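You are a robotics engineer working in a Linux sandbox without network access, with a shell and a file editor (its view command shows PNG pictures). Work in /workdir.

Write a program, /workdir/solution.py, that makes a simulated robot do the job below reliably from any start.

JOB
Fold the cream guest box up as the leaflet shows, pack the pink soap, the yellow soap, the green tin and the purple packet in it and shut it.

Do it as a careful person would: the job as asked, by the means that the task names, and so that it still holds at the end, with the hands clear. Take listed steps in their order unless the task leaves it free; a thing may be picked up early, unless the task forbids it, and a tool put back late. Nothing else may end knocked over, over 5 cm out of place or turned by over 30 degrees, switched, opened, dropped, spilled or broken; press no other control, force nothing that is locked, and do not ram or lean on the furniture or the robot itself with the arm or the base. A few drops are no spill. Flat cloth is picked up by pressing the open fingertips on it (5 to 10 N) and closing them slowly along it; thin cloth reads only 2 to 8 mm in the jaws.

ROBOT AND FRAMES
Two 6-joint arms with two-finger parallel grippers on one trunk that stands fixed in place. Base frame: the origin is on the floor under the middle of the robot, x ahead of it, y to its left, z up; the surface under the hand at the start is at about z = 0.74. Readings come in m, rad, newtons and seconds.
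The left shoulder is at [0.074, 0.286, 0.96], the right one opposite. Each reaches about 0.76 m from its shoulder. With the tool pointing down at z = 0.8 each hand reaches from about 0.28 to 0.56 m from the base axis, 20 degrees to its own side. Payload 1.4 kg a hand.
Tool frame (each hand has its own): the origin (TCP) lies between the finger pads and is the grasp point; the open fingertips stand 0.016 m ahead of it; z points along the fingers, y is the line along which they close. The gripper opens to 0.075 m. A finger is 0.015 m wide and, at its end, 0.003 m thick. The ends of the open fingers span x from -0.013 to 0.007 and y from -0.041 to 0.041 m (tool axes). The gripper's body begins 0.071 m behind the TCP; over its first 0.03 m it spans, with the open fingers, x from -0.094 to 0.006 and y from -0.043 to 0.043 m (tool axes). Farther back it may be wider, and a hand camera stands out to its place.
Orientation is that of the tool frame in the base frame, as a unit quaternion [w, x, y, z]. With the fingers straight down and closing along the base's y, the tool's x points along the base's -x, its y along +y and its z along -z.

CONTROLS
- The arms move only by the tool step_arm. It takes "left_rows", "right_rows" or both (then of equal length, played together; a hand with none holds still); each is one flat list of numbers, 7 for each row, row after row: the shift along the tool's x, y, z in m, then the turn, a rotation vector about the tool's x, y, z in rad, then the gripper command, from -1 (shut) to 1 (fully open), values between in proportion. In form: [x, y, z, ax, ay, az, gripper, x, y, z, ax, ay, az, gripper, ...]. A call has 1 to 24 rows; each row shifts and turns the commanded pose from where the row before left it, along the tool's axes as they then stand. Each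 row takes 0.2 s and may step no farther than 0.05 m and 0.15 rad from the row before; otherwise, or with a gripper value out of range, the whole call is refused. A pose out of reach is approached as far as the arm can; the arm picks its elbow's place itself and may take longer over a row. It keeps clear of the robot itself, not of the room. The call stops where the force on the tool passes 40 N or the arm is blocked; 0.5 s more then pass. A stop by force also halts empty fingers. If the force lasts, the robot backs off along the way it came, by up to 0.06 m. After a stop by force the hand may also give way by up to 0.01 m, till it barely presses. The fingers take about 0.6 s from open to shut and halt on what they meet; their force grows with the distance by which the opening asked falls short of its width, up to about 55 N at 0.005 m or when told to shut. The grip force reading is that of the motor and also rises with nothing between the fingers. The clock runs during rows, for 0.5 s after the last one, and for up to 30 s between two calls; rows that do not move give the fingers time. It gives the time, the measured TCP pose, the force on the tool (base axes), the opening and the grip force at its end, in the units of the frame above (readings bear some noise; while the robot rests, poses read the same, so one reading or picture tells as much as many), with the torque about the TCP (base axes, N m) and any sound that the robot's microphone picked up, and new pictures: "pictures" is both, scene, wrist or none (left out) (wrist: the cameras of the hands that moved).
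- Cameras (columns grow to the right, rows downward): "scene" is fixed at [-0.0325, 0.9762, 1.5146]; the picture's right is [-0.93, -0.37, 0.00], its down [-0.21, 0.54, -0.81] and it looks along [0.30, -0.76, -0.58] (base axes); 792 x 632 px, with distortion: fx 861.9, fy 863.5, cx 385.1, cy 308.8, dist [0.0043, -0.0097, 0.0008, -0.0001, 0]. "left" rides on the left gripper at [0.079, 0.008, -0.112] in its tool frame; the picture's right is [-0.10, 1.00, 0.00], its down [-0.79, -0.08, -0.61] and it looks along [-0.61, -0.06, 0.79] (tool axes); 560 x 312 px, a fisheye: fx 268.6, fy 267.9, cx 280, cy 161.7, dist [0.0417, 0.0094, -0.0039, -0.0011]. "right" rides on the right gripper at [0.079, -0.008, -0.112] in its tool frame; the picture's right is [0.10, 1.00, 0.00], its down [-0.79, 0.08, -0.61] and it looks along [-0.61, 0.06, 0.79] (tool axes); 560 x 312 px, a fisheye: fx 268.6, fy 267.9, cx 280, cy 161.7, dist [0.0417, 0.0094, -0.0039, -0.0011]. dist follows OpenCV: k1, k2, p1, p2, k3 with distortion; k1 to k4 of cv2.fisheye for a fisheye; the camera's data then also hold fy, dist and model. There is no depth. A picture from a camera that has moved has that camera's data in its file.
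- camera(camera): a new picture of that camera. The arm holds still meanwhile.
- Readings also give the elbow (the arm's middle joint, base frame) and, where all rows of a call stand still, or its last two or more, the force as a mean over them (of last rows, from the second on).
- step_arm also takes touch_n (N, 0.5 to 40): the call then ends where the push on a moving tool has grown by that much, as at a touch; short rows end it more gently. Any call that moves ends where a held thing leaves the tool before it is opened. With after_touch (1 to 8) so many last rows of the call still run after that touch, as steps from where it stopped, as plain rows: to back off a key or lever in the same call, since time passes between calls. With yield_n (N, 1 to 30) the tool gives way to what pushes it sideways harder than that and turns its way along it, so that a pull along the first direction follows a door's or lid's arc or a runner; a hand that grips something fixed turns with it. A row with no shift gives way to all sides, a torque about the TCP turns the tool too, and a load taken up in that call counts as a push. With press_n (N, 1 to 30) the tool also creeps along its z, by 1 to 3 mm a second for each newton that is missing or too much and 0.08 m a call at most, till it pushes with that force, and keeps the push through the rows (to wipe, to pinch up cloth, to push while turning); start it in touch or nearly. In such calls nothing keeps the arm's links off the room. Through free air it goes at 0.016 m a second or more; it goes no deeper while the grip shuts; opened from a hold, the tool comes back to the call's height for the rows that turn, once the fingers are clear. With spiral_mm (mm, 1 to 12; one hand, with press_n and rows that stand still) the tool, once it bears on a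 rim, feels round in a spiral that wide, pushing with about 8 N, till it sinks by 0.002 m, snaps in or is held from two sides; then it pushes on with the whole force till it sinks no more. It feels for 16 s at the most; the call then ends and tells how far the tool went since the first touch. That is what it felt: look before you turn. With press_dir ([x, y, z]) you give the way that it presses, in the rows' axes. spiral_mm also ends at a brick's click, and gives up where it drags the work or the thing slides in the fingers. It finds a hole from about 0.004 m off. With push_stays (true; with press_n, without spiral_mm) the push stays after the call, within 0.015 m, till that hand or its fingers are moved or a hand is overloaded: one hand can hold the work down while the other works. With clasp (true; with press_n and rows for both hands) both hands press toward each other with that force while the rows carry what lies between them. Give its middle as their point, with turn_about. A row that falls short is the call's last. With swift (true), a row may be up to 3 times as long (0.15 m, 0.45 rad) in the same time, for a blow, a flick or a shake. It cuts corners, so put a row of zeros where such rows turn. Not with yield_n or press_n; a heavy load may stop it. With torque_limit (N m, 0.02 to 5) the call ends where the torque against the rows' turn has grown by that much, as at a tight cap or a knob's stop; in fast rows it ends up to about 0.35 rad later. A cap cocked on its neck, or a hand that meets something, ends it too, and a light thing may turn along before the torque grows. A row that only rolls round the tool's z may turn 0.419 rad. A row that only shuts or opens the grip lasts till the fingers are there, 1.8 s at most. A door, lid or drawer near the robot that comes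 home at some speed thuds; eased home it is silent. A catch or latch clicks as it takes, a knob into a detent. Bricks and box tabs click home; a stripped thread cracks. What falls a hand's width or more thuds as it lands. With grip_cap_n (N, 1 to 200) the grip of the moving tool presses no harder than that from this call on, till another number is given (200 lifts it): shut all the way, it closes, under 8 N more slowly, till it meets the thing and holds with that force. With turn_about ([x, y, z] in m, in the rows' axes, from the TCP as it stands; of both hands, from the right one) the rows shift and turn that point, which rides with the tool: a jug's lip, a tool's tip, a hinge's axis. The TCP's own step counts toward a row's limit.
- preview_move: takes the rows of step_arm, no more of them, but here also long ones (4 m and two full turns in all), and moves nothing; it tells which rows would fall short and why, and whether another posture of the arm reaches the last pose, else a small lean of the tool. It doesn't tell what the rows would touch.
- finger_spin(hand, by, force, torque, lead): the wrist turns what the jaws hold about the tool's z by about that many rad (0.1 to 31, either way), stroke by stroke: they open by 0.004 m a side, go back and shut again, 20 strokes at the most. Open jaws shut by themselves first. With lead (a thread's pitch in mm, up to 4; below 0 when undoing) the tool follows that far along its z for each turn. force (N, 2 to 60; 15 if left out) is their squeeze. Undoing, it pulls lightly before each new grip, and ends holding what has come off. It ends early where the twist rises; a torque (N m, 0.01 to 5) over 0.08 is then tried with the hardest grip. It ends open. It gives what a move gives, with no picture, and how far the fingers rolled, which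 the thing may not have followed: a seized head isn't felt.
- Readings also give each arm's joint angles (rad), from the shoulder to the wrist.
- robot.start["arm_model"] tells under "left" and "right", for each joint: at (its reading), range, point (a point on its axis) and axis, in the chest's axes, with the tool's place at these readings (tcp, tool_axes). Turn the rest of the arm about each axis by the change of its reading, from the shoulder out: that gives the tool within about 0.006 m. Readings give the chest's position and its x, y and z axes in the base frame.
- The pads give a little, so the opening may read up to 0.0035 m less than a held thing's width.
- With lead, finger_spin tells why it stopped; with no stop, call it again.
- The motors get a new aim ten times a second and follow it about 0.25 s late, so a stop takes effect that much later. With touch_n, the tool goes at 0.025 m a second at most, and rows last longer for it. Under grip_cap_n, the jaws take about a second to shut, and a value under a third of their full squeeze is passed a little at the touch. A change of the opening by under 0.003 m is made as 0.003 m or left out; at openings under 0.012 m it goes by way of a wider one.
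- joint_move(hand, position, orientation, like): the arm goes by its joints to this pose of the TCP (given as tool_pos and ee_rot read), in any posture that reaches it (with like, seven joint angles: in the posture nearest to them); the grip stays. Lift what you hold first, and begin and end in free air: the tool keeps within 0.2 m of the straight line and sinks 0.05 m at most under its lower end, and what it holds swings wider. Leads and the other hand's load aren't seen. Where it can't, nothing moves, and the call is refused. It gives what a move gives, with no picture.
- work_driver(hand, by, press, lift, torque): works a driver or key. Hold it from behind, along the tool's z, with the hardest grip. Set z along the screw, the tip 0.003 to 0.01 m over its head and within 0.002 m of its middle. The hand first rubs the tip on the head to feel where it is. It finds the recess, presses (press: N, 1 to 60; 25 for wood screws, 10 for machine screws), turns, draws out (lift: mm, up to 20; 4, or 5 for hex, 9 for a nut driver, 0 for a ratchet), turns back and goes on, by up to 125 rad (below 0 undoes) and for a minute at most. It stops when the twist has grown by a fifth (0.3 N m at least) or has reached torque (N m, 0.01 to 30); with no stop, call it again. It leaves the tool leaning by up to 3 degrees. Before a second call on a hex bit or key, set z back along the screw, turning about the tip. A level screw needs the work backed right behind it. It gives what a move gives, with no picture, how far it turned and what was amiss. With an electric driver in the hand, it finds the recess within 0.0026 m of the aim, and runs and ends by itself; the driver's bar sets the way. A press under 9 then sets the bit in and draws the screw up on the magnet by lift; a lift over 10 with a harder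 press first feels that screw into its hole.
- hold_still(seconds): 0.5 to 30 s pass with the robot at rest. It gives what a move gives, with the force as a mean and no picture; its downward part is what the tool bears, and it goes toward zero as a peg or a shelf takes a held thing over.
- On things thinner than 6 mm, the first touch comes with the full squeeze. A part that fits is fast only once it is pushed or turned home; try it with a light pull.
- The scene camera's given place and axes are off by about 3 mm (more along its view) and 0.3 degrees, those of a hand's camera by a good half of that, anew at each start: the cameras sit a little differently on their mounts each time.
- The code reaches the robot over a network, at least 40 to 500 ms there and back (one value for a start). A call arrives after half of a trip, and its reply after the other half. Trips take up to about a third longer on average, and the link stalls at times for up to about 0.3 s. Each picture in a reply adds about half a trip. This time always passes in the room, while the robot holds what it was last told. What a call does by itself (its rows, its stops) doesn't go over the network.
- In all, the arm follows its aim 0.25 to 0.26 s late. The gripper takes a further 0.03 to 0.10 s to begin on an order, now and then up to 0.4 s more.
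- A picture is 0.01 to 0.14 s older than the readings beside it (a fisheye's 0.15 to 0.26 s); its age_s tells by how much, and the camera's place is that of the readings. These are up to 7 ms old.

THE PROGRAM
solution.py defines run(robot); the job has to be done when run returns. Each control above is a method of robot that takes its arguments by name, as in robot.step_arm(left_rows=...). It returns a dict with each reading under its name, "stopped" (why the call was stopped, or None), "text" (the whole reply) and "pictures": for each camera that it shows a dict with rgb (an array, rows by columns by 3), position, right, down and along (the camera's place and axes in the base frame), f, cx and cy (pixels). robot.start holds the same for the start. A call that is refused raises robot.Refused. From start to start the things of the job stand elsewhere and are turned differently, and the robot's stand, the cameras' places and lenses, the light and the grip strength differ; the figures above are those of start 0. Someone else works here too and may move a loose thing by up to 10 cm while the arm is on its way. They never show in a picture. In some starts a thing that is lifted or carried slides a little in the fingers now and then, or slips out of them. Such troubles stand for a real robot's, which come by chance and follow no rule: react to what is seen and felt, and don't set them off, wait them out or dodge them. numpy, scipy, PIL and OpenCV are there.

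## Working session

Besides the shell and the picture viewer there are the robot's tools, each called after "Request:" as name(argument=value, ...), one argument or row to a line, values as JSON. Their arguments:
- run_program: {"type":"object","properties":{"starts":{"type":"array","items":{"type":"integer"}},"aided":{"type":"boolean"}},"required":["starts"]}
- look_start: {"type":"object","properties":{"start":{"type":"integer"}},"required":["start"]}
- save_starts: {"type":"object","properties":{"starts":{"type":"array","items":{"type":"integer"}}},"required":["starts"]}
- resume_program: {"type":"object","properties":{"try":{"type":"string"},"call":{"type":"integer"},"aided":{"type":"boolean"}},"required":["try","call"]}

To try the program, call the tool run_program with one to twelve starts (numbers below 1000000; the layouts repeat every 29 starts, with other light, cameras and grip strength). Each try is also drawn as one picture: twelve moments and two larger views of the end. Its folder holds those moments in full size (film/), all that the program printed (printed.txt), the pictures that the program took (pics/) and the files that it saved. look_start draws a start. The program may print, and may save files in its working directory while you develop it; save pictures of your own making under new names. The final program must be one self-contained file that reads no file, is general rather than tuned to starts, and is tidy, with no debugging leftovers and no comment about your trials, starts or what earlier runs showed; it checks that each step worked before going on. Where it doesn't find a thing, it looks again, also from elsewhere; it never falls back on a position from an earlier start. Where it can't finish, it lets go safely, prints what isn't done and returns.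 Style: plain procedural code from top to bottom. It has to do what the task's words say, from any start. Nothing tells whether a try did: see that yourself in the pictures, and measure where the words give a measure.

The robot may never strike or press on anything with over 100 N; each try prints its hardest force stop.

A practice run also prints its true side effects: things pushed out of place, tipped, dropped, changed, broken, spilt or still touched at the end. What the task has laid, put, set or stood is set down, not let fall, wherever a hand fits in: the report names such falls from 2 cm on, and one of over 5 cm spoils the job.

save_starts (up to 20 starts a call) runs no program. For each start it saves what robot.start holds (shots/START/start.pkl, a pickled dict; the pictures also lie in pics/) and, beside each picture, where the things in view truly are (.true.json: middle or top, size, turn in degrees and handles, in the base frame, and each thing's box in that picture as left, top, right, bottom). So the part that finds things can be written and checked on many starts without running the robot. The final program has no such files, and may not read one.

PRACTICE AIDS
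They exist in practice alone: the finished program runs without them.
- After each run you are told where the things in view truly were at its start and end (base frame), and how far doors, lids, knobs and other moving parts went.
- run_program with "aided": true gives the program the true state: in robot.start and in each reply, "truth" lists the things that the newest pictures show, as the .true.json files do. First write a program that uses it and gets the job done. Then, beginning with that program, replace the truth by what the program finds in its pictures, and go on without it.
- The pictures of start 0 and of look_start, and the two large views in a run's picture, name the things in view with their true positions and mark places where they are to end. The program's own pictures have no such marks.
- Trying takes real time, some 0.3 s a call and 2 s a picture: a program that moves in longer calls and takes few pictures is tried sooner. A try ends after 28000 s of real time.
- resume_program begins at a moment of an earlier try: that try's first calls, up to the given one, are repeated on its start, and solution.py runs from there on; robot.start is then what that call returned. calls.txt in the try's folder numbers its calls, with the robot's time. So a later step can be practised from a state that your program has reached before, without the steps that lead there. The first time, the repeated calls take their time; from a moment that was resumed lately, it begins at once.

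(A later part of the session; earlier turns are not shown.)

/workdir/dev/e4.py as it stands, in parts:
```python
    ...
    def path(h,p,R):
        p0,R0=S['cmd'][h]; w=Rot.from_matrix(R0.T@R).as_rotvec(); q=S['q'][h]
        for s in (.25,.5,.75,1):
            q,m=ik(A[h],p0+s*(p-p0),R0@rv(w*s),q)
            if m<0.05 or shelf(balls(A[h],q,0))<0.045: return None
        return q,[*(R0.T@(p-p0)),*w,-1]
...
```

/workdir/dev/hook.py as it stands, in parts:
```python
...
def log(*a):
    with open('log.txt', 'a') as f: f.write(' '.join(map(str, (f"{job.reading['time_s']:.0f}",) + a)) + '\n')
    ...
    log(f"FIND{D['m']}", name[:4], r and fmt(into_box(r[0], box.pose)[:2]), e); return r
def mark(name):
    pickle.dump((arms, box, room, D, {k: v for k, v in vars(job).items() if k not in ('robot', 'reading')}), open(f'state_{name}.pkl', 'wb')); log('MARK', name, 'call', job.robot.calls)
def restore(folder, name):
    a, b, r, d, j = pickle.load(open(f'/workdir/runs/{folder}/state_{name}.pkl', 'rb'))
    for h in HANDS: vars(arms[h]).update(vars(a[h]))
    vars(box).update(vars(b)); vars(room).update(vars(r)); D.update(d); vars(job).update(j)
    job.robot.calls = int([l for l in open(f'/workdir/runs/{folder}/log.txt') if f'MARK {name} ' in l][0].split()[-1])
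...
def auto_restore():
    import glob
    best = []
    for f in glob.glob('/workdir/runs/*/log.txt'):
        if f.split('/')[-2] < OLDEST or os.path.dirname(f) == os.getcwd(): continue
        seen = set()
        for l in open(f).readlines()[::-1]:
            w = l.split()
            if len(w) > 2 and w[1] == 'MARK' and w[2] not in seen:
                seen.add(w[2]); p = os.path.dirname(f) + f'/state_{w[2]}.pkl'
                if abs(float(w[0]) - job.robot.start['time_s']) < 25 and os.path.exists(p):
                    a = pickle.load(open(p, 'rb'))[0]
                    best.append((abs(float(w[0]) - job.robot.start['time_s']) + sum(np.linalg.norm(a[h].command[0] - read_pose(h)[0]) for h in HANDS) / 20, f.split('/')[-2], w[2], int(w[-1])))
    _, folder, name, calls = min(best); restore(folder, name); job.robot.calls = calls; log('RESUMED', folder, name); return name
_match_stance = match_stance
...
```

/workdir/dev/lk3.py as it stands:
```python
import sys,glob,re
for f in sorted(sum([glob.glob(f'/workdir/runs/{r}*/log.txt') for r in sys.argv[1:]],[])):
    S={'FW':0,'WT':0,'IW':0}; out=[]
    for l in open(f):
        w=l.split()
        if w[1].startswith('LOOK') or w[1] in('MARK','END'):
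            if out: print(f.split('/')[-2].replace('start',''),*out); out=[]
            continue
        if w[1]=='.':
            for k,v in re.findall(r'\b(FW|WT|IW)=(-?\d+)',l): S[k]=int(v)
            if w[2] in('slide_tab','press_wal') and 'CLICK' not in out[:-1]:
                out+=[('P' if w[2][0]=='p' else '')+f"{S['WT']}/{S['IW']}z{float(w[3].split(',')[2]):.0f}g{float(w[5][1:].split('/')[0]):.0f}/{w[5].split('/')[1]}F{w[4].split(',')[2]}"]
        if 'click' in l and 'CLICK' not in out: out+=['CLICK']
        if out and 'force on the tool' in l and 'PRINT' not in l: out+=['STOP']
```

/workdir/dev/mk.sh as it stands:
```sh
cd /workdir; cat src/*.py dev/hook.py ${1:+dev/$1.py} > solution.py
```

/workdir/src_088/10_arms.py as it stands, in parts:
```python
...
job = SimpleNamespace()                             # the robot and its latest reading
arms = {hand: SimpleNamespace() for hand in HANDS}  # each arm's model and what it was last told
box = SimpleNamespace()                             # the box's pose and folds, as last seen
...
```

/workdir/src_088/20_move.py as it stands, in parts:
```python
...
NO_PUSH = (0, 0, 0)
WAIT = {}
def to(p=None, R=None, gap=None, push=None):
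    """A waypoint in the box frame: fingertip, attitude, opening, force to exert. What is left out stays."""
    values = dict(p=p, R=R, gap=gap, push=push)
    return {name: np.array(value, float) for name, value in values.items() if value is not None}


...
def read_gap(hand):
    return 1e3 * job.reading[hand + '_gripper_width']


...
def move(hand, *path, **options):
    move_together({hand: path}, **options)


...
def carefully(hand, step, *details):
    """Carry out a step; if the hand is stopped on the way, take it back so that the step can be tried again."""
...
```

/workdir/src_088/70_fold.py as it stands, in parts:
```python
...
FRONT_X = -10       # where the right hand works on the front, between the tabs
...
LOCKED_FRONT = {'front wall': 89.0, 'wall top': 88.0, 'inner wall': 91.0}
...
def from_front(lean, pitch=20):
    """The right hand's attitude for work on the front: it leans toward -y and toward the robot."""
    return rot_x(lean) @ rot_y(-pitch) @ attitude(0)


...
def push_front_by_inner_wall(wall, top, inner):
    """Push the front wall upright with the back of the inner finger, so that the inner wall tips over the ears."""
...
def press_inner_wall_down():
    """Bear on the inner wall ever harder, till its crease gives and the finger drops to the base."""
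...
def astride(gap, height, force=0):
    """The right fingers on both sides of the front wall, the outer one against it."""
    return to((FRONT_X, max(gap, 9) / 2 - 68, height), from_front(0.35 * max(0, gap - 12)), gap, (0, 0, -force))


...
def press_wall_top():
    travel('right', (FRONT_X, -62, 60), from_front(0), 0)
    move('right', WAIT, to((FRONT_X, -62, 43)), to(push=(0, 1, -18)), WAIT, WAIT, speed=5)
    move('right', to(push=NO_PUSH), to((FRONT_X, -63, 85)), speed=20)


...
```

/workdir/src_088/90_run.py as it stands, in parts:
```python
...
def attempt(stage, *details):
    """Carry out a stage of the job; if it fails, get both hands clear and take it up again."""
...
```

```bash
cd /workdir
grep -n "grip_cap" src/*.py; python3 dev/lk3.py 081 082 083 084 085 087 | cut -c1-260
cat > dev/x9.py <<'E'
def fold_back_wall(): raise ValueError('practice ends here')
def main():
    name = auto_restore()
    if name == 'lock_front':
        carefully('right', lock_front)
        return
    attempt(fold_front)

def slide_tabs_in():
    move('right', astride(14, 16), WAIT, speed=5)
    move('right', astride(8, 16), *[WAIT] * 5)
    move('right', *[WAIT] * 4, grip_cap_n=9)
    if read_gap('right') < 9.8:
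        force = min(job.reading['right_gripper_force'] + 3, 20)
        move('right', astride(8, 12, 0.6 * force), WAIT, astride(8, 8, force), WAIT, WAIT, speed=3)
    move('right', to(push=(0, 0, -8)), to(gap=14), WAIT, WAIT, to(push=NO_PUSH), grip_cap_n=200)

def lock_front():
    wall, top, inner = (box.folds[name] for name in LOCKED_FRONT)
    push_front_by_inner_wall(wall, top, inner)
    press_inner_wall_down()
    move('right', to((FRONT_X, -48, 16), from_front(4), 28, (0, -3, -3)), WAIT, to(gap=21), WAIT, WAIT)
    arms['right'].finger = 0
    for gap, height in ((17.5, 15), (14, 14)):
        move('right', astride(gap, height, 2), WAIT, WAIT)
    for _ in range(6):
        if not job.clicks:
            slide_tabs_in()
    move('right', to(gap=24, push=NO_PUSH), WAIT, WAIT)
    move('right', to((FRONT_X, -63, 62)), speed=20)
    press_wall_top()
E
sh dev/mk.sh x9
```

```text
src/20_move.py:274:                        speed=12, grip_cap_n=200)
src/80_pack.py:214:    move('right', to(gap=width), *[WAIT] * 6, grip_cap_n=7)
src/80_pack.py:222:    move('right', to(gap=read_gap('right') + 10), WAIT, WAIT, WAIT, grip_cap_n=200)
081_170 70/106z12g14/0F1 70/106z18g14/0F-1 70/111z19g9/11F1 CLICK 81/100z17g9/12F15
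081_178 73/97z4g15/9F-6 73/99z5g15/7F-9 STOP
081_178 P70/106z45g0/44F20 P70/106z85g0/44F-1
081_178 P70/106z45g0/44F18 P70/106z86g0/44F-0
081_178 P70/104z45g0/44F20 P70/104z86g0/44F-1
081_178 P57/68z43g0/44F18 P57/62z86g0/44F1
081_178 72/100z3g14/5F-5 72/98z18g14/2F-3 72/101z18g12/9F2 69/111z18g9/34F2 72/101z10g14/2F-1 72/101z9g14/2F-2 72/101z13g14/1F-1 70/106z13g11/6F-0 70/106z4g11/7F13 70/106z4g11/7F13 70/106z3g14/1F-1 70/100z15g14/2F-1 70/100z15g14/2F-1 70/104z15g12/7F-0 STOP
081_178 71/103z6g13/3F-4 71/103z10g13/3F-4 71/107z11g10/8F-0 71/107z9g10/8F12 71/107z9g10/7F9 71/104z3g15/0F3 71/102z7g14/1F-1 71/99z15g14/2F-2 71/103z15g12/7F1 71/110z15g9/32F2 72/100z11g14/2F1 72/100z11g14/2F-0 72/100z12g14/2F-3 70/110z12g8/35F-0 70/110z12g8
081_180 74/97z4g15/10F-7 74/97z6g14/7F-9 74/97z5g15/8F-2 70/110z5g9/29F-4 70/107z8g14/0F-0 70/102z8g14/2F-3 70/100z13g14/2F-2 70/104z12g12/8F0 70/110z12g9/29F1 73/98z12g14/2F-2 73/98z12g14/3F0 73/98z12g14/2F-2 70/110z12g9/22F0 70/110z12g9/22F20 70/110z12g9/22F
081_180 CLICK P83/96z43g0/36F17
081_184 70/101z13g15/3F-2 72/101z15g13/3F-3 70/110z15g9/18F-0 70/110z14g9/18F15 70/110z14g9/19F15 70/104z5g14/0F0 70/104z15g14/0F-0 70/100z15g14/2F0 70/107z15g10/7F0 70/107z7g11/8F13 70/107z7g10/8F11 70/101z5g15/2F1 70/103z6g13/6F-6 70/104z11g13/2F-3 70/110z11
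081_187 74/98z2g15/9F-6 74/95z17g14/2F-3 74/98z17g13/9F2 69/111z17g9/32F1 72/100z16g12/4F0 72/100z16g12/5F3 72/100z17g12/4F2 70/107z16g10/7F0 70/107z10g10/9F15 70/107z9g10/9F12 70/107z2g14/1F-0 70/104z6g12/4F-3 70/104z8g12/3F-4 70/107z10g11/7F0 70/107z3g11/8F1
081_187 70/103z3g13/3F-4 70/100z18g13/3F-2 69/111z18g9/12F1 80/101z18g9/13F15 CLICK 80/101z17g9/12F16
081_189 72/100z5g14/3F-4 72/100z8g14/2F-4 70/108z8g10/8F-0 70/108z7g10/7F11 70/108z6g10/6F10 71/101z4g14/0F-0 71/101z9g13/6F-3 71/103z10g13/4F-5 70/110z10g9/38F1 70/110z11g9/38F16 70/110z10g9/38F12 70/106z4g14/0F3 70/106z12g14/0F-2 70/106z15g14/0F-1 70/106z16g
081_189 72/100z4g14/3F-3 72/100z9g14/3F-4 70/110z10g9/14F1 70/110z10g9/15F12 72/108z10g9/14F13 74/105z4g14/0F0 74/105z13g14/0F-2 74/105z17g14/0F-1 76/105z16g9/14F2 CLICK 80/101z17g9/15F20
081_190 71/104z14g14/0F-1 71/104z14g14/1F-1 71/110z14g9/8F0 CLICK 80/100z12g9/8F13
081_208 71/105z16g14/0F-2 71/105z16g14/0F-0 71/110z16g9/12F-0 79/101z14g9/13F13 CLICK 79/101z14g9/14F13
081_217 75/96z3g15/8F-8 74/96z6g15/7F-9 74/96z4g15/7F-3 71/110z4g9/31F-2 71/103z6g14/1F-1 71/101z6g14/1F-0 71/99z15g14/2F-4 71/103z15g12/7F2 69/111z15g9/33F-0 69/101z10g15/4F1 71/101z10g13/5F-2 71/101z10g13/4F-4 71/110z11g9/18F0 73/107z9g9/20F19 73/107z10g9/20
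081_221 70/106z16g14/0F0 70/106z16g14/0F-1 70/110z16g9/12F0 CLICK 80/100z14g9/13F14
081_227 74/96z4g15/8F-7 74/97z6g15/7F-9 74/97z4g15/7F-4 71/109z4g9/29F-4 71/108z4g14/1F-0 71/102z6g15/1F-0 71/104z10g12/4F-4 71/110z11g9/31F-0 71/110z12g9/30F15 71/110z12g9/31F12 71/105z3g14/2F-1 71/102z4g14/2F-2 71/100z15g14/2F-2 71/103z15g12/7F3 71/111z15g9/
081_229 73/98z5g15/8F-6 73/98z7g14/7F-9 73/98z6g14/8F-2 71/110z6g9/36F-3 76/103z6g15/0F-1 76/103z12g15/0F-1 76/103z17g15/0F-1 76/103z17g9/10F2 CLICK 80/100z13g9/11F16
082_189 70/108z16g14/0F-0 70/110z16g9/39F0 70/110z17g9/39F8 70/110z17g9/39F16 70/102z5g14/2F2 70/102z7g14/2F-3 70/110z7g9/38F-0 70/110z8g9/39F8 70/110z8g9/38F15 70/108z5g14/0F1 70/103z7g14/2F-3 70/109z7g9/38F-0 70/109z8g9/39F6 70/109z8g9/39F13 70/109z4g14/0F1 
083_189 71/102z6g14/2F-3 70/110z6g9/25F-1 70/110z7g9/26F19 70/108z4g14/0F2 70/108z11g14/0F-2 70/110z11g9/9F0 CLICK 80/101z11g9/10F14
084_187 76/95z7g15/11F-7 69/111z7g9/28F-6 69/111z9g9/28F21 69/108z2g14/0F1 71/102z7g14/2F-2 71/110z8g9/8F0 78/103z8g9/8F10 CLICK 80/98z3g14/0F0
085_178 75/96z3g15/9F-7 71/110z4g9/22F-6 72/108z4g9/22F20 74/106z3g14/0F0 74/103z16g14/1F-2 77/103z16g9/9F-1 CLICK 81/100z15g10/10F14
087_232 70/106z14g14/0F-1 70/110z15g9/20F-1 CLICK 80/100z15g9/21F23
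```

Request:
resume_program(
  try="090_start255",
  call=330,
  aided=true,
)

```text
start 255: the program ran to its end; ended at 690 s after 49 calls; force stops 0; side effects: guest box is still touched; guest box inner is still touched; picture: runs/091_start255/film.png
truly, at the start (base frame, m): cream guest box middle [0.406, 0.219, 0.741], turned -28.0 degrees; pink soap middle [0.348, -0.244, 0.756], turned 89.0 degrees; cream guest box inside top [0.407, 0.221, 0.743], turned -28.0 degrees; yellow soap middle [0.349, -0.16, 0.756], turned 89.0 degrees; green tin middle [0.272, -0.243, 0.755], turned 89.0 degrees; purple packet middle [0.273, -0.159, 0.756], turned 89.0 degrees; cream guest box inner wall middle [0.344, 0.103, 0.741], turned to 0.0 degrees (shut 90.0, open 0.0); cream guest box wall top middle [0.355, 0.123, 0.741], turned to -0.0 degrees (shut 90.0, open 0.0); cherry wood tray middle [0.31, -0.201, 0.746], turned 89.0 degrees; cream guest box front wall middle [0.365, 0.143, 0.741], turned to -0.0 degrees (shut 90.0, open 0.0); cream guest box left front ear middle [0.271, 0.192, 0.741], turned to -0.0 degrees (shut 90.0, open 0.0); cream guest box left side middle [0.312, 0.269, 0.741], turned to 0.0 degrees (shut 90.0, open 0.0); cream guest box right front ear middle [0.458, 0.092, 0.741], turned to -0.0 degrees (shut 90.0, open 0.0); cream guest box right side middle [0.5, 0.169, 0.741], turned to 0.0 degrees (shut 90.0, open 0.0); cream guest box back wall middle [0.446, 0.295, 0.741], turned to -0.0 degrees (shut 90.0, open 0.0); cream guest box left back ear middle [0.353, 0.344, 0.741], turned to 0.0 degrees (shut 90.0, open 0.0)
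truly, at the end (base frame, m): cream guest box middle [0.36, 0.154, 0.741], turned 8.0 degrees; pink soap middle [0.348, -0.244, 0.756], turned 89.0 degrees; cream guest box inside top [0.359, 0.155, 0.743], turned 8.0 degrees; yellow soap middle [0.349, -0.16, 0.756], turned 89.0 degrees; green tin middle [0.272, -0.243, 0.755], turned 89.0 degrees; purple packet middle [0.273, -0.159, 0.756], turned 89.0 degrees; cream guest box inner wall middle [0.37, 0.073, 0.801], turned to -0.6 degrees (shut 90.0, open 0.0); cream guest box wall top middle [0.371, 0.07, 0.779], turned to 39.4 degrees (shut 90.0, open 0.0); cream guest box back wall middle [0.348, 0.239, 0.741], turned to 0.0 degrees (shut 90.0, open 0.0); cream guest box left back ear middle [0.286, 0.209, 0.762], turned to 87.3 degrees (shut 90.0, open 0.0); cream guest box left side middle [0.273, 0.142, 0.761], turned to 85.8 degrees (shut 90.0, open 0.0); cream guest box front wall middle [0.37, 0.078, 0.759], turned to 61.1 degrees (shut 90.0, open 0.0); cream guest box left front ear middle [0.305, 0.081, 0.763], turned to 87.6 degrees (shut 90.0, open 0.0); cream guest box right back ear middle [0.417, 0.226, 0.763], turned to 87.1 degrees (shut 90.0, open 0.0); cream guest box right side middle [0.447, 0.165, 0.761], turned to 84.8 degrees (shut 90.0, open 0.0); cream guest box right front ear middle [0.432, 0.098, 0.763], turned to 87.2 degrees (shut 90.0, open 0.0)
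truly, parts that move: cream guest box inner wall turns from 90 (shut) to 0 (open) degrees: 0 at the start, -2.7 to 15.8 on the way, -0.6 at the end; cream guest box wall top turns from 90 (shut) to 0 (open) degrees: -0 at the start, -0.1 to 112.2 on the way, 39.4 at the end; cream guest box front wall turns from 90 (shut) to 0 (open) degrees: -0 at the start, -1.7 to 80.8 on the way, 61.1 at the end; cream guest box left front ear turns from 90 (shut) to 0 (open) degrees: -0 at the start, -15.1 to 147.1 on the way, 87.6 at the end; cream guest box left side turns from 90 (shut) to 0 (open) degrees: 0 at the start, 0 to 143.3 on the way, 85.8 at the end; cream guest box right front ear turns from 90 (shut) to 0 (open) degrees: -0 at the start, -16.8 to 146.4 on the way, 87.2 at the end; cream guest box right side turns from 90 (shut) to 0 (open) degrees: 0 at the start, 0 to 143.7 on the way, 84.8 at the end; cream guest box back wall turns from 90 (shut) to 0 (open) degrees: -0 at the start, -0.2 to 0.6 on the way, 0 at the end
```

Request:
resume_program(
  try="090_start236",
  call=360,
  aided=true,
)

```text
start 236: the program ran to its end; ended at 852 s after 75 calls; force stops 0; side effects: guest box is still touched; picture: runs/092_start236/film.png
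truly, at the start (base frame, m): cream guest box middle [0.478, 0.199, 0.741], turned -18.0 degrees; pink soap middle [0.398, -0.18, 0.756], turned 12.0 degrees; cream guest box inside top [0.479, 0.201, 0.743], turned -18.0 degrees; yellow soap middle [0.48, -0.163, 0.756], turned 12.0 degrees; green tin middle [0.383, -0.105, 0.755], turned 12.0 degrees; purple packet middle [0.465, -0.088, 0.756], turned 12.0 degrees; cherry wood tray middle [0.432, -0.134, 0.746], turned 12.0 degrees; cream guest box left front ear middle [0.351, 0.148, 0.741], turned to -0.0 degrees (shut 90.0, open 0.0); cream guest box left side middle [0.377, 0.232, 0.741], turned to 0.0 degrees (shut 90.0, open 0.0); cream guest box wall top middle [0.445, 0.095, 0.741], turned to -0.0 degrees (shut 90.0, open 0.0); cream guest box inner wall middle [0.438, 0.074, 0.741], turned to 0.0 degrees (shut 90.0, open 0.0); cream guest box front wall middle [0.452, 0.117, 0.741], turned to -0.0 degrees (shut 90.0, open 0.0); cream guest box left back ear middle [0.404, 0.313, 0.741], turned to 0.0 degrees (shut 90.0, open 0.0); cream guest box back wall middle [0.505, 0.281, 0.741], turned to -0.0 degrees (shut 90.0, open 0.0); cream guest box right front ear middle [0.552, 0.083, 0.741], turned to -0.0 degrees (shut 90.0, open 0.0); cream guest box right side middle [0.58, 0.166, 0.741], turned to 0.0 degrees (shut 90.0, open 0.0)
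truly, at the end (base frame, m): cream guest box middle [0.376, 0.146, 0.741], turned 2.0 degrees; pink soap middle [0.398, -0.18, 0.756], turned 12.0 degrees; cream guest box inside top [0.376, 0.148, 0.743], turned 2.0 degrees; yellow soap middle [0.48, -0.163, 0.756], turned 12.0 degrees; green tin middle [0.383, -0.105, 0.755], turned 12.0 degrees; purple packet middle [0.465, -0.088, 0.756], turned 12.0 degrees; cream guest box back wall middle [0.373, 0.232, 0.742], turned to 0.0 degrees (shut 90.0, open 0.0); cream guest box left back ear middle [0.307, 0.208, 0.763], turned to 86.3 degrees (shut 90.0, open 0.0); cream guest box left side middle [0.287, 0.143, 0.761], turned to 83.6 degrees (shut 90.0, open 0.0); cream guest box right back ear middle [0.439, 0.213, 0.763], turned to 87.2 degrees (shut 90.0, open 0.0); cream guest box right side middle [0.464, 0.149, 0.761], turned to 85.3 degrees (shut 90.0, open 0.0); cream guest box left front ear middle [0.313, 0.08, 0.763], turned to 87.1 degrees (shut 90.0, open 0.0); cream guest box front wall middle [0.379, 0.063, 0.752], turned to 33.3 degrees (shut 90.0, open 0.0); cream guest box lid middle [0.37, 0.313, 0.742], turned to -0.0 degrees (shut 90.0, open 0.0); cream guest box right front ear middle [0.442, 0.084, 0.763], turned to 86.5 degrees (shut 90.0, open 0.0); cream guest box wall top middle [0.379, 0.046, 0.766], turned to 38.9 degrees (shut 90.0, open 0.0)
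truly, parts that move: cream guest box left front ear turns from 90 (shut) to 0 (open) degrees: -0 at the start, -8 to 146.5 on the way, 87.1 at the end; cream guest box left side turns from 90 (shut) to 0 (open) degrees: 0 at the start, 0 to 140 on the way, 83.6 at the end; cream guest box wall top turns from 90 (shut) to 0 (open) degrees: -0 at the start, -0.3 to 78.5 on the way, 38.9 at the end; cream guest box inner wall turns from 90 (shut) to 0 (open) degrees: 0 at the start, -4 to 14.5 on the way, 1.4 at the end; cream guest box front wall turns from 90 (shut) to 0 (open) degrees: -0 at the start, -2 to 70.3 on the way, 33.3 at the end; cream guest box left back ear turns from 90 (shut) to 0 (open) degrees: 0 at the start, -8.3 to 146.8 on the way, 86.3 at the end; cream guest box back wall turns from 90 (shut) to 0 (open) degrees: -0 at the start, -0.3 to 0.5 on the way, 0 at the end; cream guest box right front ear turns from 90 (shut) to 0 (open) degrees: -0 at the start, -14.6 to 146.7 on the way, 86.5 at the end
```

```bash
cd /workdir; cat runs/091*/log.txt runs/092*/log.txt | cut -c1-130
```

```text
605 RESUMED 081_start221 lock_front
609 . push_fron r:-11.8,-126.2,52.1 F1,0,1 g41.6/0 pin-1,-1,24 box13,9,-1 RS=86 lfe=87 IW=5
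613 . push_fron r:-8.3,-46.2,43.7 F-3,-6,11 g44.5/0 pin1,0,27 box13,9,-1 LS=87 rfe=86 FW=48 WT=102 IW=9
614 . press_inn r:-22.6,-76.1,0.6 F-1,-2,1 g44.5/1 pin-0,-2,24 box13,9,-1 lfe=71 rfe=84 FW=14 WT=59 IW=5
616 . lock_fron r:-25.5,-92.8,4.3 F-1,-3,5 g19.8/7 pin-0,2,27 box13,9,-1 LS=74 lfe=63 FW=34 WT=68
618 . lock_fron r:-26.9,-101.1,8.3 F-2,-7,4 g17.7/6 pin0,1,27 box13,9,-1 LS=71 FW=39
620 . lock_fron r:-26.1,-99.7,12.0 F-3,-7,5 g14.7/5 pin0,2,28 box13,9,-1 LS=66 lfe=66 FW=47 WT=61 IW=2
621 . slide_tab r:-26.1,-99.7,11.9 F-1,-4,3 g14.8/5 pin-0,2,27 box13,9,-1 
621    !! s ['stopped in row 3 (right hand): the held thing left the tool']
626 . slide_tab r:-23.8,-90.3,18.4 F-2,-5,3 g7.8/2 pin2,2,25 box4,18,5 LS=69 lfe=76 rfe=87 FW=60 WT=42 IW=0
628 . slide_tab r:-23.8,-90.3,18.4 F-4,-5,3 g7.8/2 pin1,3,24 box4,18,5 
630 . slide_tab r:-23.1,-91.9,17.3 F-1,-5,13 g8.3/4 pin1,2,24 box4,18,5 FW=56 WT=46
632 . slide_tab r:-15.1,-78.2,13.5 F-1,-2,-0 g14.3/1 pin1,2,22 box4,18,5 LS=80 lfe=88 FW=73 WT=35
633 . slide_tab r:-15.8,-78.5,13.6 F-1,-4,0 g14.3/2 pin1,1,24 box4,18,5 
635 . slide_tab r:-15.4,-80.5,14.1 F-1,-3,0 g8.5/1 pin1,3,24 box4,18,5 FW=75 WT=27
637 . slide_tab r:-15.4,-80.5,14.1 F-1,-3,-0 g8.5/2 pin1,2,24 box4,18,5 
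640 . slide_tab r:-11.1,-76.3,4.1 F-1,-4,5 g9.0/2 pin1,2,25 box4,18,5 LS=85 FW=81 WT=22
640    !! s ['stopped in row 1 (right hand): the held thing left the tool']
645 . slide_tab r:-9.9,-80.4,2.0 F0,-3,1 g14.0/1 pin2,1,25 box4,19,6 LS=88 FW=69 WT=32
646 . slide_tab r:-12.5,-78.8,6.6 F-0,-2,-2 g14.0/1 pin1,2,24 box4,19,6 LS=86 FW=72 WT=33
648 . slide_tab r:-12.4,-79.6,7.6 F-0,-1,0 g8.5/2 pin0,3,24 box4,19,6 FW=76 WT=27 IW=-2
650 . slide_tab r:-12.4,-79.6,7.6 F1,-2,0 g8.3/2 pin1,2,23 box4,19,6 
652 . slide_tab r:-11.7,-79.5,7.0 F0,-3,4 g8.6/3 pin1,2,24 box4,19,6 
654 . slide_tab r:-9.8,-80.0,1.9 F2,-1,2 g13.8/1 pin2,2,24 box4,19,6 FW=70 WT=33
655 . slide_tab r:-12.2,-77.6,6.0 F1,-2,-2 g13.7/1 pin0,1,24 box4,19,6 FW=74
657 . slide_tab r:-12.5,-78.8,7.2 F0,-1,-2 g7.7/2 pin1,3,23 box4,19,6 FW=77 WT=25
658 . slide_tab r:-12.5,-78.8,7.2 F0,-3,-3 g7.7/2 pin2,2,23 box4,19,6 
660 . slide_tab r:-11.7,-78.4,6.5 F1,-2,4 g7.9/3 pin-0,2,26 box4,19,6 
662 . slide_tab r:-9.8,-81.6,1.2 F0,-2,1 g14.4/0 pin1,2,25 box4,19,6 FW=67 WT=34
664 . slide_tab r:-12.2,-77.6,6.1 F1,-1,-1 g14.4/1 pin0,2,24 box4,19,6 FW=73
666 . slide_tab r:-12.7,-77.3,8.9 F-0,-3,-2 g7.5/1 pin1,3,23 box4,19,6 FW=80 WT=20
667 . slide_tab r:-12.7,-77.4,8.9 F1,-3,-2 g7.5/1 pin1,3,23 box4,19,6 
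669 . slide_tab r:-12.1,-78.5,7.7 F-1,-4,5 g7.8/4 pin1,1,24 box4,19,6 FW=77 WT=24
672 . slide_tab r:-9.5,-80.4,1.7 F2,1,2 g14.0/2 pin1,2,22 box4,19,6 LS=91 FW=69 WT=34 IW=-0
673 . slide_tab r:-12.9,-77.7,7.4 F2,0,-2 g13.9/1 pin2,2,24 box4,19,6 LS=86 FW=74
675 . slide_tab r:-12.7,-79.7,7.7 F1,-1,0 g8.5/2 pin2,2,24 box4,19,6 WT=28 IW=-2
676 . slide_tab r:-12.7,-79.7,7.7 F0,-1,-1 g8.5/3 pin1,2,23 box4,19,6 
678 . slide_tab r:-11.4,-78.9,5.5 F-0,-2,5 g8.5/4 pin0,0,24 box4,19,6 FW=76
680 . slide_tab r:-10.1,-79.8,1.6 F-1,-4,0 g13.8/0 pin2,1,25 box4,19,6 FW=70 WT=33 IW=-1
682 . lock_fron r:-10.0,-78.5,1.9 F-1,-2,-0 g23.9/0 pin0,1,24 box4,19,6 FW=64
683 . lock_fron r:-9.3,-69.5,60.3 F1,1,-1 g23.8/0 pin1,2,24 box4,19,6 WT=45
688 . press_wal r:-7.9,-90.9,29.2 F1,-3,15 g2.9/56 pin1,1,24 box4,19,6 FW=-0 WT=112 IW=7
690 . press_wal r:-9.0,-83.5,66.4 F3,-1,-5 g2.0/56 pin0,2,26 box4,19,6 FW=61 WT=39 IW=-1
690 END cpu 2 
632 RESUMED 081_start217 fold_back_wall
632 MARK fold_front call 398
636 . pin l:-25.3,25.0,12.0 F-1,1,2 g0.0/44 box-3,-6,1 LS=84 RS=85 lfe=87 rfe=87 FW=34 WT=39 IW=2
638 . pin l:-25.9,25.9,2.3 F1,2,26 g0.0/44 box-3,-6,1 
680 LOOK28 373,149,1 e-3.3,-6.5,1.0 273/0.26/1 228/0.21/2 318/0.26/1 285/0.25/12 447/0.30/32 437/0.29/35  LS=89(84) FW=89(34) WT=8
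680 PRINT fold_front is begun again: the box cannot be made out
704 . unpin l:-25.7,18.8,5.9 F-1,-1,5 g14.1/0 box-3,-6,1 
708 . unpin l:-23.6,22.9,18.6 F1,-0,0 g15.9/0 box-3,-6,1 
711 . unpin l:-22.6,22.9,39.0 F1,-1,0 g15.9/0 box-3,-6,1 
719 MARK fold_front call 429
723 . pin l:-25.4,24.1,13.9 F0,-0,1 g0.0/42 box-3,-6,1 
725 . pin l:-26.7,25.2,2.4 F1,1,25 g0.0/43 box-3,-6,1 
767 LOOK29 373,149,1 e-3.3,-6.5,1.0 221/0.20/1 236/0.23/5 269/0.21/1 278/0.23/8 478/0.31/36 419/0.27/19  LS=89(84) FW=89(33) WT=88
767 PRINT fold_front is begun again: the box cannot be made out
790 . unpin l:-26.6,19.4,5.8 F-0,-0,5 g13.3/0 box-3,-6,1 
794 . unpin l:-24.0,22.4,19.0 F-1,-0,0 g15.9/0 box-3,-6,1 
803 MARK fold_front call 456
806 . pin l:-25.3,23.3,12.3 F1,-0,1 g0.0/42 box-3,-6,1 
809 . pin l:-25.1,23.7,2.6 F-1,-1,24 g0.0/41 box-3,-6,1 
851 LOOK30 373,149,1 e-3.3,-6.5,1.0 248/0.24/0 213/0.20/2 321/0.27/31 317/0.27/30 422/0.28/34 437/0.29/37  LS=89(84) FW=89(33) WT=
851 ERR RuntimeError('the box cannot be made out') [('look', 847), ('look', 2402), ('look_from', 854), ('fold_front', 1683), ('g',
851 END cpu 149 
```

```bash
cd /workdir && ls runs | tail -3 && diff -rq src src_088
python3 - <<'E'
s=open('/workdir/dev/hook.py').read()
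s=s.replace("def mark(name):\n","def mark(name):\n    while os.path.exists(f'state_{name}.pkl'): name += '+'\n")
s=s.replace("_, folder, name, calls = min(best); restore(folder, name); job.robot.calls = calls; log('RESUMED', folder, name); return name",
 "miss, folder, name, calls = min(best); assert miss < 3.2, (miss, folder, name); restore(folder, name); job.robot.calls = calls; log('RESUMED', folder, name, round(miss, 1)); return name.strip('+')")
open('/workdir/dev/hook.py','w').write(s)
s=open('/workdir/dev/x9.py').read()
s=s.replace("    move('right', *[WAIT] * 4, grip_cap_n=9)\n","").replace(", grip_cap_n=200","")
open('/workdir/dev/x9.py','w').write(s)
E
grep "MARK lock_front\|MARK fold_front" runs/081*/log.txt runs/090*/log.txt | awk '{print $1,$3,$5}' | sed 's/runs\///; s/\/log.txt//' | tr '\n' ';'; sh dev/mk.sh x9
```

```text
090_start263
091_start255
092_start236
081_start170:592 fold_front 346;081_start170:661 lock_front 394;081_start178:595 fold_front 312;081_start178:678 lock_front 362;081_start178:811 lock_front 422;081_start178:877 lock_front 458;081_start180:600 fold_front 315;081_start180:686 lock_front 365;081_start184:482 fold_front 289;081_start184:553 lock_front 340;081_start187:473 fold_front 275;081_start187:547 lock_front 327;081_start187:616 lock_front 372;081_start187:651 lock_front 387;081_start189:562 fold_front 292;081_start189:645 lock_front 341;081_start189:716 lock_front 382;081_start190:488 fold_front 289;081_start190:559 lock_front 339;081_start208:648 fold_front 341;081_start208:733 lock_front 391;081_start217:483 fold_front 295;081_start217:552 lock_front 345;081_start221:510 fold_front 295;081_start221:599 lock_front 359;081_start227:540 fold_front 280;081_start227:621 lock_front 329;081_start229:519 fold_front 293;081_start229:595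 lock_front 343;090_start236:550 fold_front 309;090_start236:631 lock_front 360;090_start236:677 fold_front 385;090_start236:686 lock_front 392;090_start245:566 fold_front 318;090_start245:644 lock_front 370;090_start255:522 fold_front 279;090_start255:604 lock_front 330;090_start255:694 lock_front 379;090_start257:578 fold_front 326;090_start257:653 lock_front 376;090_start263:674 fold_front 316;090_start263:771 lock_front 368;
```

Request:
resume_program(
  try="090_start245",
  call=370,
  aided=true,
)

```text
start 245: the program ran to its end; ended at 645 s after 0 calls; force stops 0; side effects: guest box is still touched; picture: runs/093_start245/film.png
truly, at the start (base frame, m): cream guest box middle [0.391, 0.182, 0.741], turned -30.0 degrees; pink soap middle [0.397, -0.226, 0.756], turned 19.0 degrees; cream guest box inside top [0.391, 0.184, 0.743], turned -30.0 degrees; yellow soap middle [0.476, -0.199, 0.756], turned 19.0 degrees; green tin middle [0.372, -0.154, 0.755], turned 19.0 degrees; purple packet middle [0.451, -0.127, 0.756], turned 19.0 degrees; cream guest box inner wall middle [0.324, 0.069, 0.741], turned to 0.0 degrees (shut 90.0, open 0.0); cream guest box wall top middle [0.335, 0.088, 0.741], turned to -0.0 degrees (shut 90.0, open 0.0); cream guest box left front ear middle [0.255, 0.16, 0.741], turned to -0.0 degrees (shut 90.0, open 0.0); cream guest box front wall middle [0.347, 0.108, 0.741], turned to -0.0 degrees (shut 90.0, open 0.0); cream guest box left side middle [0.299, 0.236, 0.741], turned to 0.0 degrees (shut 90.0, open 0.0); damp guest towel middle [0.402, -0.672, 0.775], its own corners [[0.493, -0.641, 0.763], [0.394, -0.586, 0.763], [0.244, -0.764, 0.763], [0.499, -0.778, 0.764]], 49% lying open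; cream guest box right front ear middle [0.438, 0.053, 0.741], turned to -0.0 degrees (shut 90.0, open 0.0); muddy handkerchief middle [0.047, -0.632, 0.761], its own corners [[0.167, -0.552, 0.761], [-0.026, -0.512, 0.761], [-0.067, -0.707, 0.761], [0.126, -0.747, 0.761]], 100% lying open; cream guest box right side middle [0.482, 0.129, 0.741], turned to 0.0 degrees (shut 90.0, open 0.0); cream guest box left back ear middle [0.342, 0.31, 0.741], turned to 0.0 degrees (shut 90.0, open 0.0)
truly, at the end (base frame, m): cream guest box middle [0.379, 0.147, 0.741], turned 1.0 degrees; pink soap middle [0.397, -0.226, 0.756], turned 19.0 degrees; cream guest box inside top [0.379, 0.148, 0.743], turned 1.0 degrees; yellow soap middle [0.476, -0.199, 0.756], turned 19.0 degrees; green tin middle [0.372, -0.154, 0.755], turned 19.0 degrees; purple packet middle [0.451, -0.127, 0.756], turned 19.0 degrees; cream guest box left back ear middle [0.312, 0.21, 0.763], turned to 86.6 degrees (shut 90.0, open 0.0); cream guest box back wall middle [0.378, 0.233, 0.742], turned to 0.0 degrees (shut 90.0, open 0.0); cream guest box left side middle [0.291, 0.146, 0.761], turned to 84.4 degrees (shut 90.0, open 0.0); cream guest box right back ear middle [0.443, 0.212, 0.761], turned to 87.1 degrees (shut 90.0, open 0.0); cream guest box inner wall middle [0.381, 0.042, 0.789], turned to 3.5 degrees (shut 90.0, open 0.0); cream guest box left front ear middle [0.316, 0.082, 0.763], turned to 88.3 degrees (shut 90.0, open 0.0); cream guest box right side middle [0.466, 0.148, 0.761], turned to 88.7 degrees (shut 90.0, open 0.0); cream guest box front wall middle [0.38, 0.064, 0.753], turned to 35.3 degrees (shut 90.0, open 0.0); cream guest box wall top middle [0.381, 0.047, 0.767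], turned to 38.1 degrees (shut 90.0, open 0.0); cream guest box right front ear middle [0.443, 0.083, 0.761], turned to 87.3 degrees (shut 90.0, open 0.0)
truly, parts that move: cream guest box inner wall turns from 90 (shut) to 0 (open) degrees: 0 at the start, -3.2 to 14.5 on the way, 3.5 at the end; cream guest box wall top turns from 90 (shut) to 0 (open) degrees: -0 at the start, -0.2 to 77.1 on the way, 38.1 at the end; cream guest box left front ear turns from 90 (shut) to 0 (open) degrees: -0 at the start, -10.3 to 148.4 on the way, 88.3 at the end; cream guest box front wall turns from 90 (shut) to 0 (open) degrees: -0 at the start, -2.6 to 74.1 on the way, 35.3 at the end; cream guest box left side turns from 90 (shut) to 0 (open) degrees: 0 at the start, 0 to 141 on the way, 84.4 at the end; cream guest box right front ear turns from 90 (shut) to 0 (open) degrees: -0 at the start, -32.9 to 146.6 on the way, 87.3 at the end; cream guest box right side turns from 90 (shut) to 0 (open) degrees: 0 at the start, 0 to 149.5 on the way, 88.7 at the end; cream guest box left back ear turns from 90 (shut) to 0 (open) degrees: 0 at the start, -10.6 to 146.2 on the way, 86.6 at the end
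```

```bash
cd /workdir; cat $(ls -d runs/* | tail -1)/log.txt | cut -c1-130
```

```text
645 ERR AssertionError((np.float64(3.9032502884221216), '090_start245', 'lock_front')) [('auto_restore', 2466), ('main', 2474), ('
645 END cpu 1 LS=84 RS=89 lfe=88 rfe=87 lbe=87 rbe=87 FW=35 WT=38 IW=4
```

```bash
cd /workdir && sed -i 's/assert miss < 3.2/assert miss < 6/' dev/hook.py && sh dev/mk.sh x9
```

```text
(no output)
```

Request:
resume_program(
  try="090_start245",
  call=370,
  aided=true,
)

```text
start 245: the program ran to its end; ended at 677 s after 18 calls; force stops 0; side effects: guest box is still touched; picture: runs/094_start245/film.png
truly, at the start (base frame, m): cream guest box middle [0.391, 0.182, 0.741], turned -30.0 degrees; pink soap middle [0.397, -0.226, 0.756], turned 19.0 degrees; cream guest box inside top [0.391, 0.184, 0.743], turned -30.0 degrees; yellow soap middle [0.476, -0.199, 0.756], turned 19.0 degrees; green tin middle [0.372, -0.154, 0.755], turned 19.0 degrees; purple packet middle [0.451, -0.127, 0.756], turned 19.0 degrees; cream guest box inner wall middle [0.324, 0.069, 0.741], turned to 0.0 degrees (shut 90.0, open 0.0); cream guest box wall top middle [0.335, 0.088, 0.741], turned to -0.0 degrees (shut 90.0, open 0.0); cream guest box left front ear middle [0.255, 0.16, 0.741], turned to -0.0 degrees (shut 90.0, open 0.0); cream guest box front wall middle [0.347, 0.108, 0.741], turned to -0.0 degrees (shut 90.0, open 0.0); cream guest box left side middle [0.299, 0.236, 0.741], turned to 0.0 degrees (shut 90.0, open 0.0); damp guest towel middle [0.402, -0.672, 0.775], its own corners [[0.493, -0.641, 0.763], [0.394, -0.586, 0.763], [0.244, -0.764, 0.763], [0.499, -0.778, 0.764]], 49% lying open; cream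 guest box right front ear middle [0.438, 0.053, 0.741], turned to -0.0 degrees (shut 90.0, open 0.0); muddy handkerchief middle [0.047, -0.632, 0.761], its own corners [[0.167, -0.552, 0.761], [-0.026, -0.512, 0.761], [-0.067, -0.707, 0.761], [0.126, -0.747, 0.761]], 100% lying open; cream guest box right side middle [0.482, 0.129, 0.741], turned to 0.0 degrees (shut 90.0, open 0.0); cream guest box left back ear middle [0.342, 0.31, 0.741], turned to 0.0 degrees (shut 90.0, open 0.0)
truly, at the end (base frame, m): cream guest box middle [0.379, 0.147, 0.741], turned 1.0 degrees; pink soap middle [0.397, -0.226, 0.756], turned 19.0 degrees; cream guest box inside top [0.379, 0.148, 0.743], turned 1.0 degrees; yellow soap middle [0.476, -0.199, 0.756], turned 19.0 degrees; green tin middle [0.372, -0.154, 0.755], turned 19.0 degrees; purple packet middle [0.451, -0.127, 0.756], turned 19.0 degrees; cream guest box left back ear middle [0.314, 0.21, 0.761], turned to 86.6 degrees (shut 90.0, open 0.0); cream guest box back wall middle [0.378, 0.233, 0.742], turned to 0.0 degrees (shut 90.0, open 0.0); cream guest box wall top middle [0.38, 0.083, 0.781], turned to 86.8 degrees (shut 90.0, open 0.0); cream guest box left side middle [0.293, 0.145, 0.761], turned to 88.7 degrees (shut 90.0, open 0.0); cream guest box inner wall middle [0.38, 0.087, 0.762], turned to 92.1 degrees (shut 90.0, open 0.0); cream guest box front wall middle [0.38, 0.08, 0.761], turned to 89.2 degrees (shut 90.0, open 0.0); cream guest box right back ear middle [0.443, 0.212, 0.761], turned to 87.1 degrees (shut 90.0, open 0.0); cream guest box left front ear middle [0.318, 0.082, 0.761], turned to 89.5 degrees (shut 90.0, open 0.0); cream guest box right front ear middle [0.443, 0.084, 0.761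], turned to 89.5 degrees (shut 90.0, open 0.0); cream guest box right side middle [0.466, 0.148, 0.761], turned to 90.2 degrees (shut 90.0, open 0.0)
truly, parts that move: cream guest box inner wall turns from 90 (shut) to 0 (open) degrees: 0 at the start, 0 to 110.8 on the way, 92.1 at the end; cream guest box wall top turns from 90 (shut) to 0 (open) degrees: -0 at the start, -0 to 98.4 on the way, 86.8 at the end; cream guest box left front ear turns from 90 (shut) to 0 (open) degrees: -0 at the start, -0 to 92.6 on the way, 89.5 at the end; cream guest box front wall turns from 90 (shut) to 0 (open) degrees: -0 at the start, -0 to 90 on the way, 89.2 at the end; cream guest box left side turns from 90 (shut) to 0 (open) degrees: 0 at the start, 0 to 91.2 on the way, 88.7 at the end; cream guest box right front ear turns from 90 (shut) to 0 (open) degrees: -0 at the start, -0 to 90 on the way, 89.5 at the end; cream guest box right side turns from 90 (shut) to 0 (open) degrees: 0 at the start, 0 to 90.3 on the way, 90.2 at the end; cream guest box left back ear turns from 90 (shut) to 0 (open) degrees: 0 at the start, 0 to 86.6 on the way, 86.6 at the end
```

```bash
cd /workdir; cat $(ls -d runs/* | tail -1)/log.txt | cut -c1-130
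```

```text
645 RESUMED 090_start245 lock_front 3.9
648 . push_fron r:-11.2,-120.4,56.3 F0,-0,1 g42.3/0 pin-0,-0,27  
651 . push_fron r:-10.8,-39.9,38.3 F1,0,4 g42.5/2 pin-0,1,27  LS=90 lfe=93 FW=87 WT=92 IW=12
653 . press_inn r:-10.5,-42.9,31.6 F-1,0,6 g42.5/2 pin-0,-1,26  LS=91 lfe=91 rfe=90 WT=98 IW=19
654 . press_inn r:-9.8,-45.6,27.1 F-0,1,6 g39.8/2 pin-1,0,28  IW=32
655 . press_inn r:-10.3,-48.9,17.7 F-2,-1,6 g37.1/1 pin-1,-1,29  FW=88 IW=51
657 . lock_fron r:-10.9,-50.9,13.5 F-0,2,3 g20.5/10 pin-0,-1,27  lfe=90 IW=60
659 . lock_fron r:-12.6,-59.0,12.6 F-1,-3,3 g20.2/21 pin0,1,27  WT=96
660 . lock_fron r:-12.5,-59.4,12.6 F-0,-4,4 g19.1/34 pin-0,1,27  LS=89 WT=91 IW=68
661 . slide_tab r:-12.5,-60.2,12.8 F-0,-2,-0 g17.5/30 pin0,1,27  WT=84 IW=78
663 . slide_tab r:-12.5,-64.4,12.6 F-0,-1,-3 g8.8/22 pin-0,-0,26  FW=90 WT=69 IW=111
666 . slide_tab r:-11.9,-64.2,12.9 F-1,-1,22 g9.0/23 pin-0,-0,28  WT=78 IW=103
666    !! s ['heard: click, click']
668 . slide_tab r:-12.5,-65.6,5.3 F-0,-0,-1 g14.0/0 pin-0,0,27  WT=81 IW=98
669 . lock_fron r:-12.0,-65.5,4.3 F1,0,-0 g23.9/0 pin1,0,29  
670 . lock_fron r:-9.2,-61.2,62.4 F1,1,-1 g23.9/0 pin-0,0,28  
675 . press_wal r:-12.1,-60.9,44.0 F-1,1,18 g0.0/45 pin1,0,27  WT=87 IW=92
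677 . press_wal r:-9.4,-61.3,86.3 F-1,-2,-0 g0.0/45 pin-0,1,28  
677 END cpu 1 
```

```bash
cd /workdir; ls runs/089_start257/pics | grep "right.png" | tail -34 | tr '\n' ' '; python3 - <<'E'
import glob,cv2,numpy as np
key=lambda f:int(f.split('/')[-1].split('_')[0])
r=[f for f in sorted(glob.glob('/workdir/runs/089_start257/pics/*_right.png'),key=key) if key(f)>425]
t=[]
for f in r[:5]+r[-1:]:
    im=cv2.resize(cv2.imread(f)[0:230,130:480],None,fx=1.5,fy=1.5,interpolation=cv2.INTER_CUBIC); cv2.putText(im,str(key(f)),(4,22),0,.7,(0,255,255),2); t.append(im)
cv2.imwrite('/workdir/v/c.jpg',np.vstack([np.hstack(t[:3]),np.hstack(t[3:])]))
E
sed -n '432,478p' runs/089_start257/calls.txt | awk '{printf "%s:%s%s ", $1, $2, substr($4,1,1)}'
```

```text
258_right.png 275_right.png 287_right.png 305_right.png 309_right.png 327_right.png 340_right.png 353_right.png 357_right.png 361_right.png 372_right.png 383_right.png 384_right.png 389_right.png 397_right.png 407_right.png 417_right.png 418_right.png 423_right.png 430_right.png 442_right.png 447_right.png 466_right.png 515_right.png 562_right.png 577_right.png 621_right.png 668_right.png 715_right.png 779_right.png 825_right.png 872_right.png 916_right.png 959_right.png 432:760.4s 433:761.2s 434:764.9s 435:766.3s 436:767.1s 437:768.0s 438:769.2s 439:771.0s 440:772.3s 441:774.0s 442:775.5s 443:776.4j 444:777.2j 445:778.0s 446:779.2s 447:781.1s 448:783.3s 449:785.7s 450:787.2s 451:789.0s 452:791.2s 453:793.6s 454:795.1s 455:796.9s 456:799.1s 457:801.5s 458:803.0s 459:804.8s 460:807.0s 461:809.4s 462:810.9s 463:812.7s 464:814.9s 465:817.5s 466:819.0s 467:820.8s 468:823.0s 469:825.4s 470:826.8s 471:828.1s 472:829.5s 473:832.3s 474:834.3s 475:836.6s 476:836.7c 477:836.9c 478:837.2c 
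```

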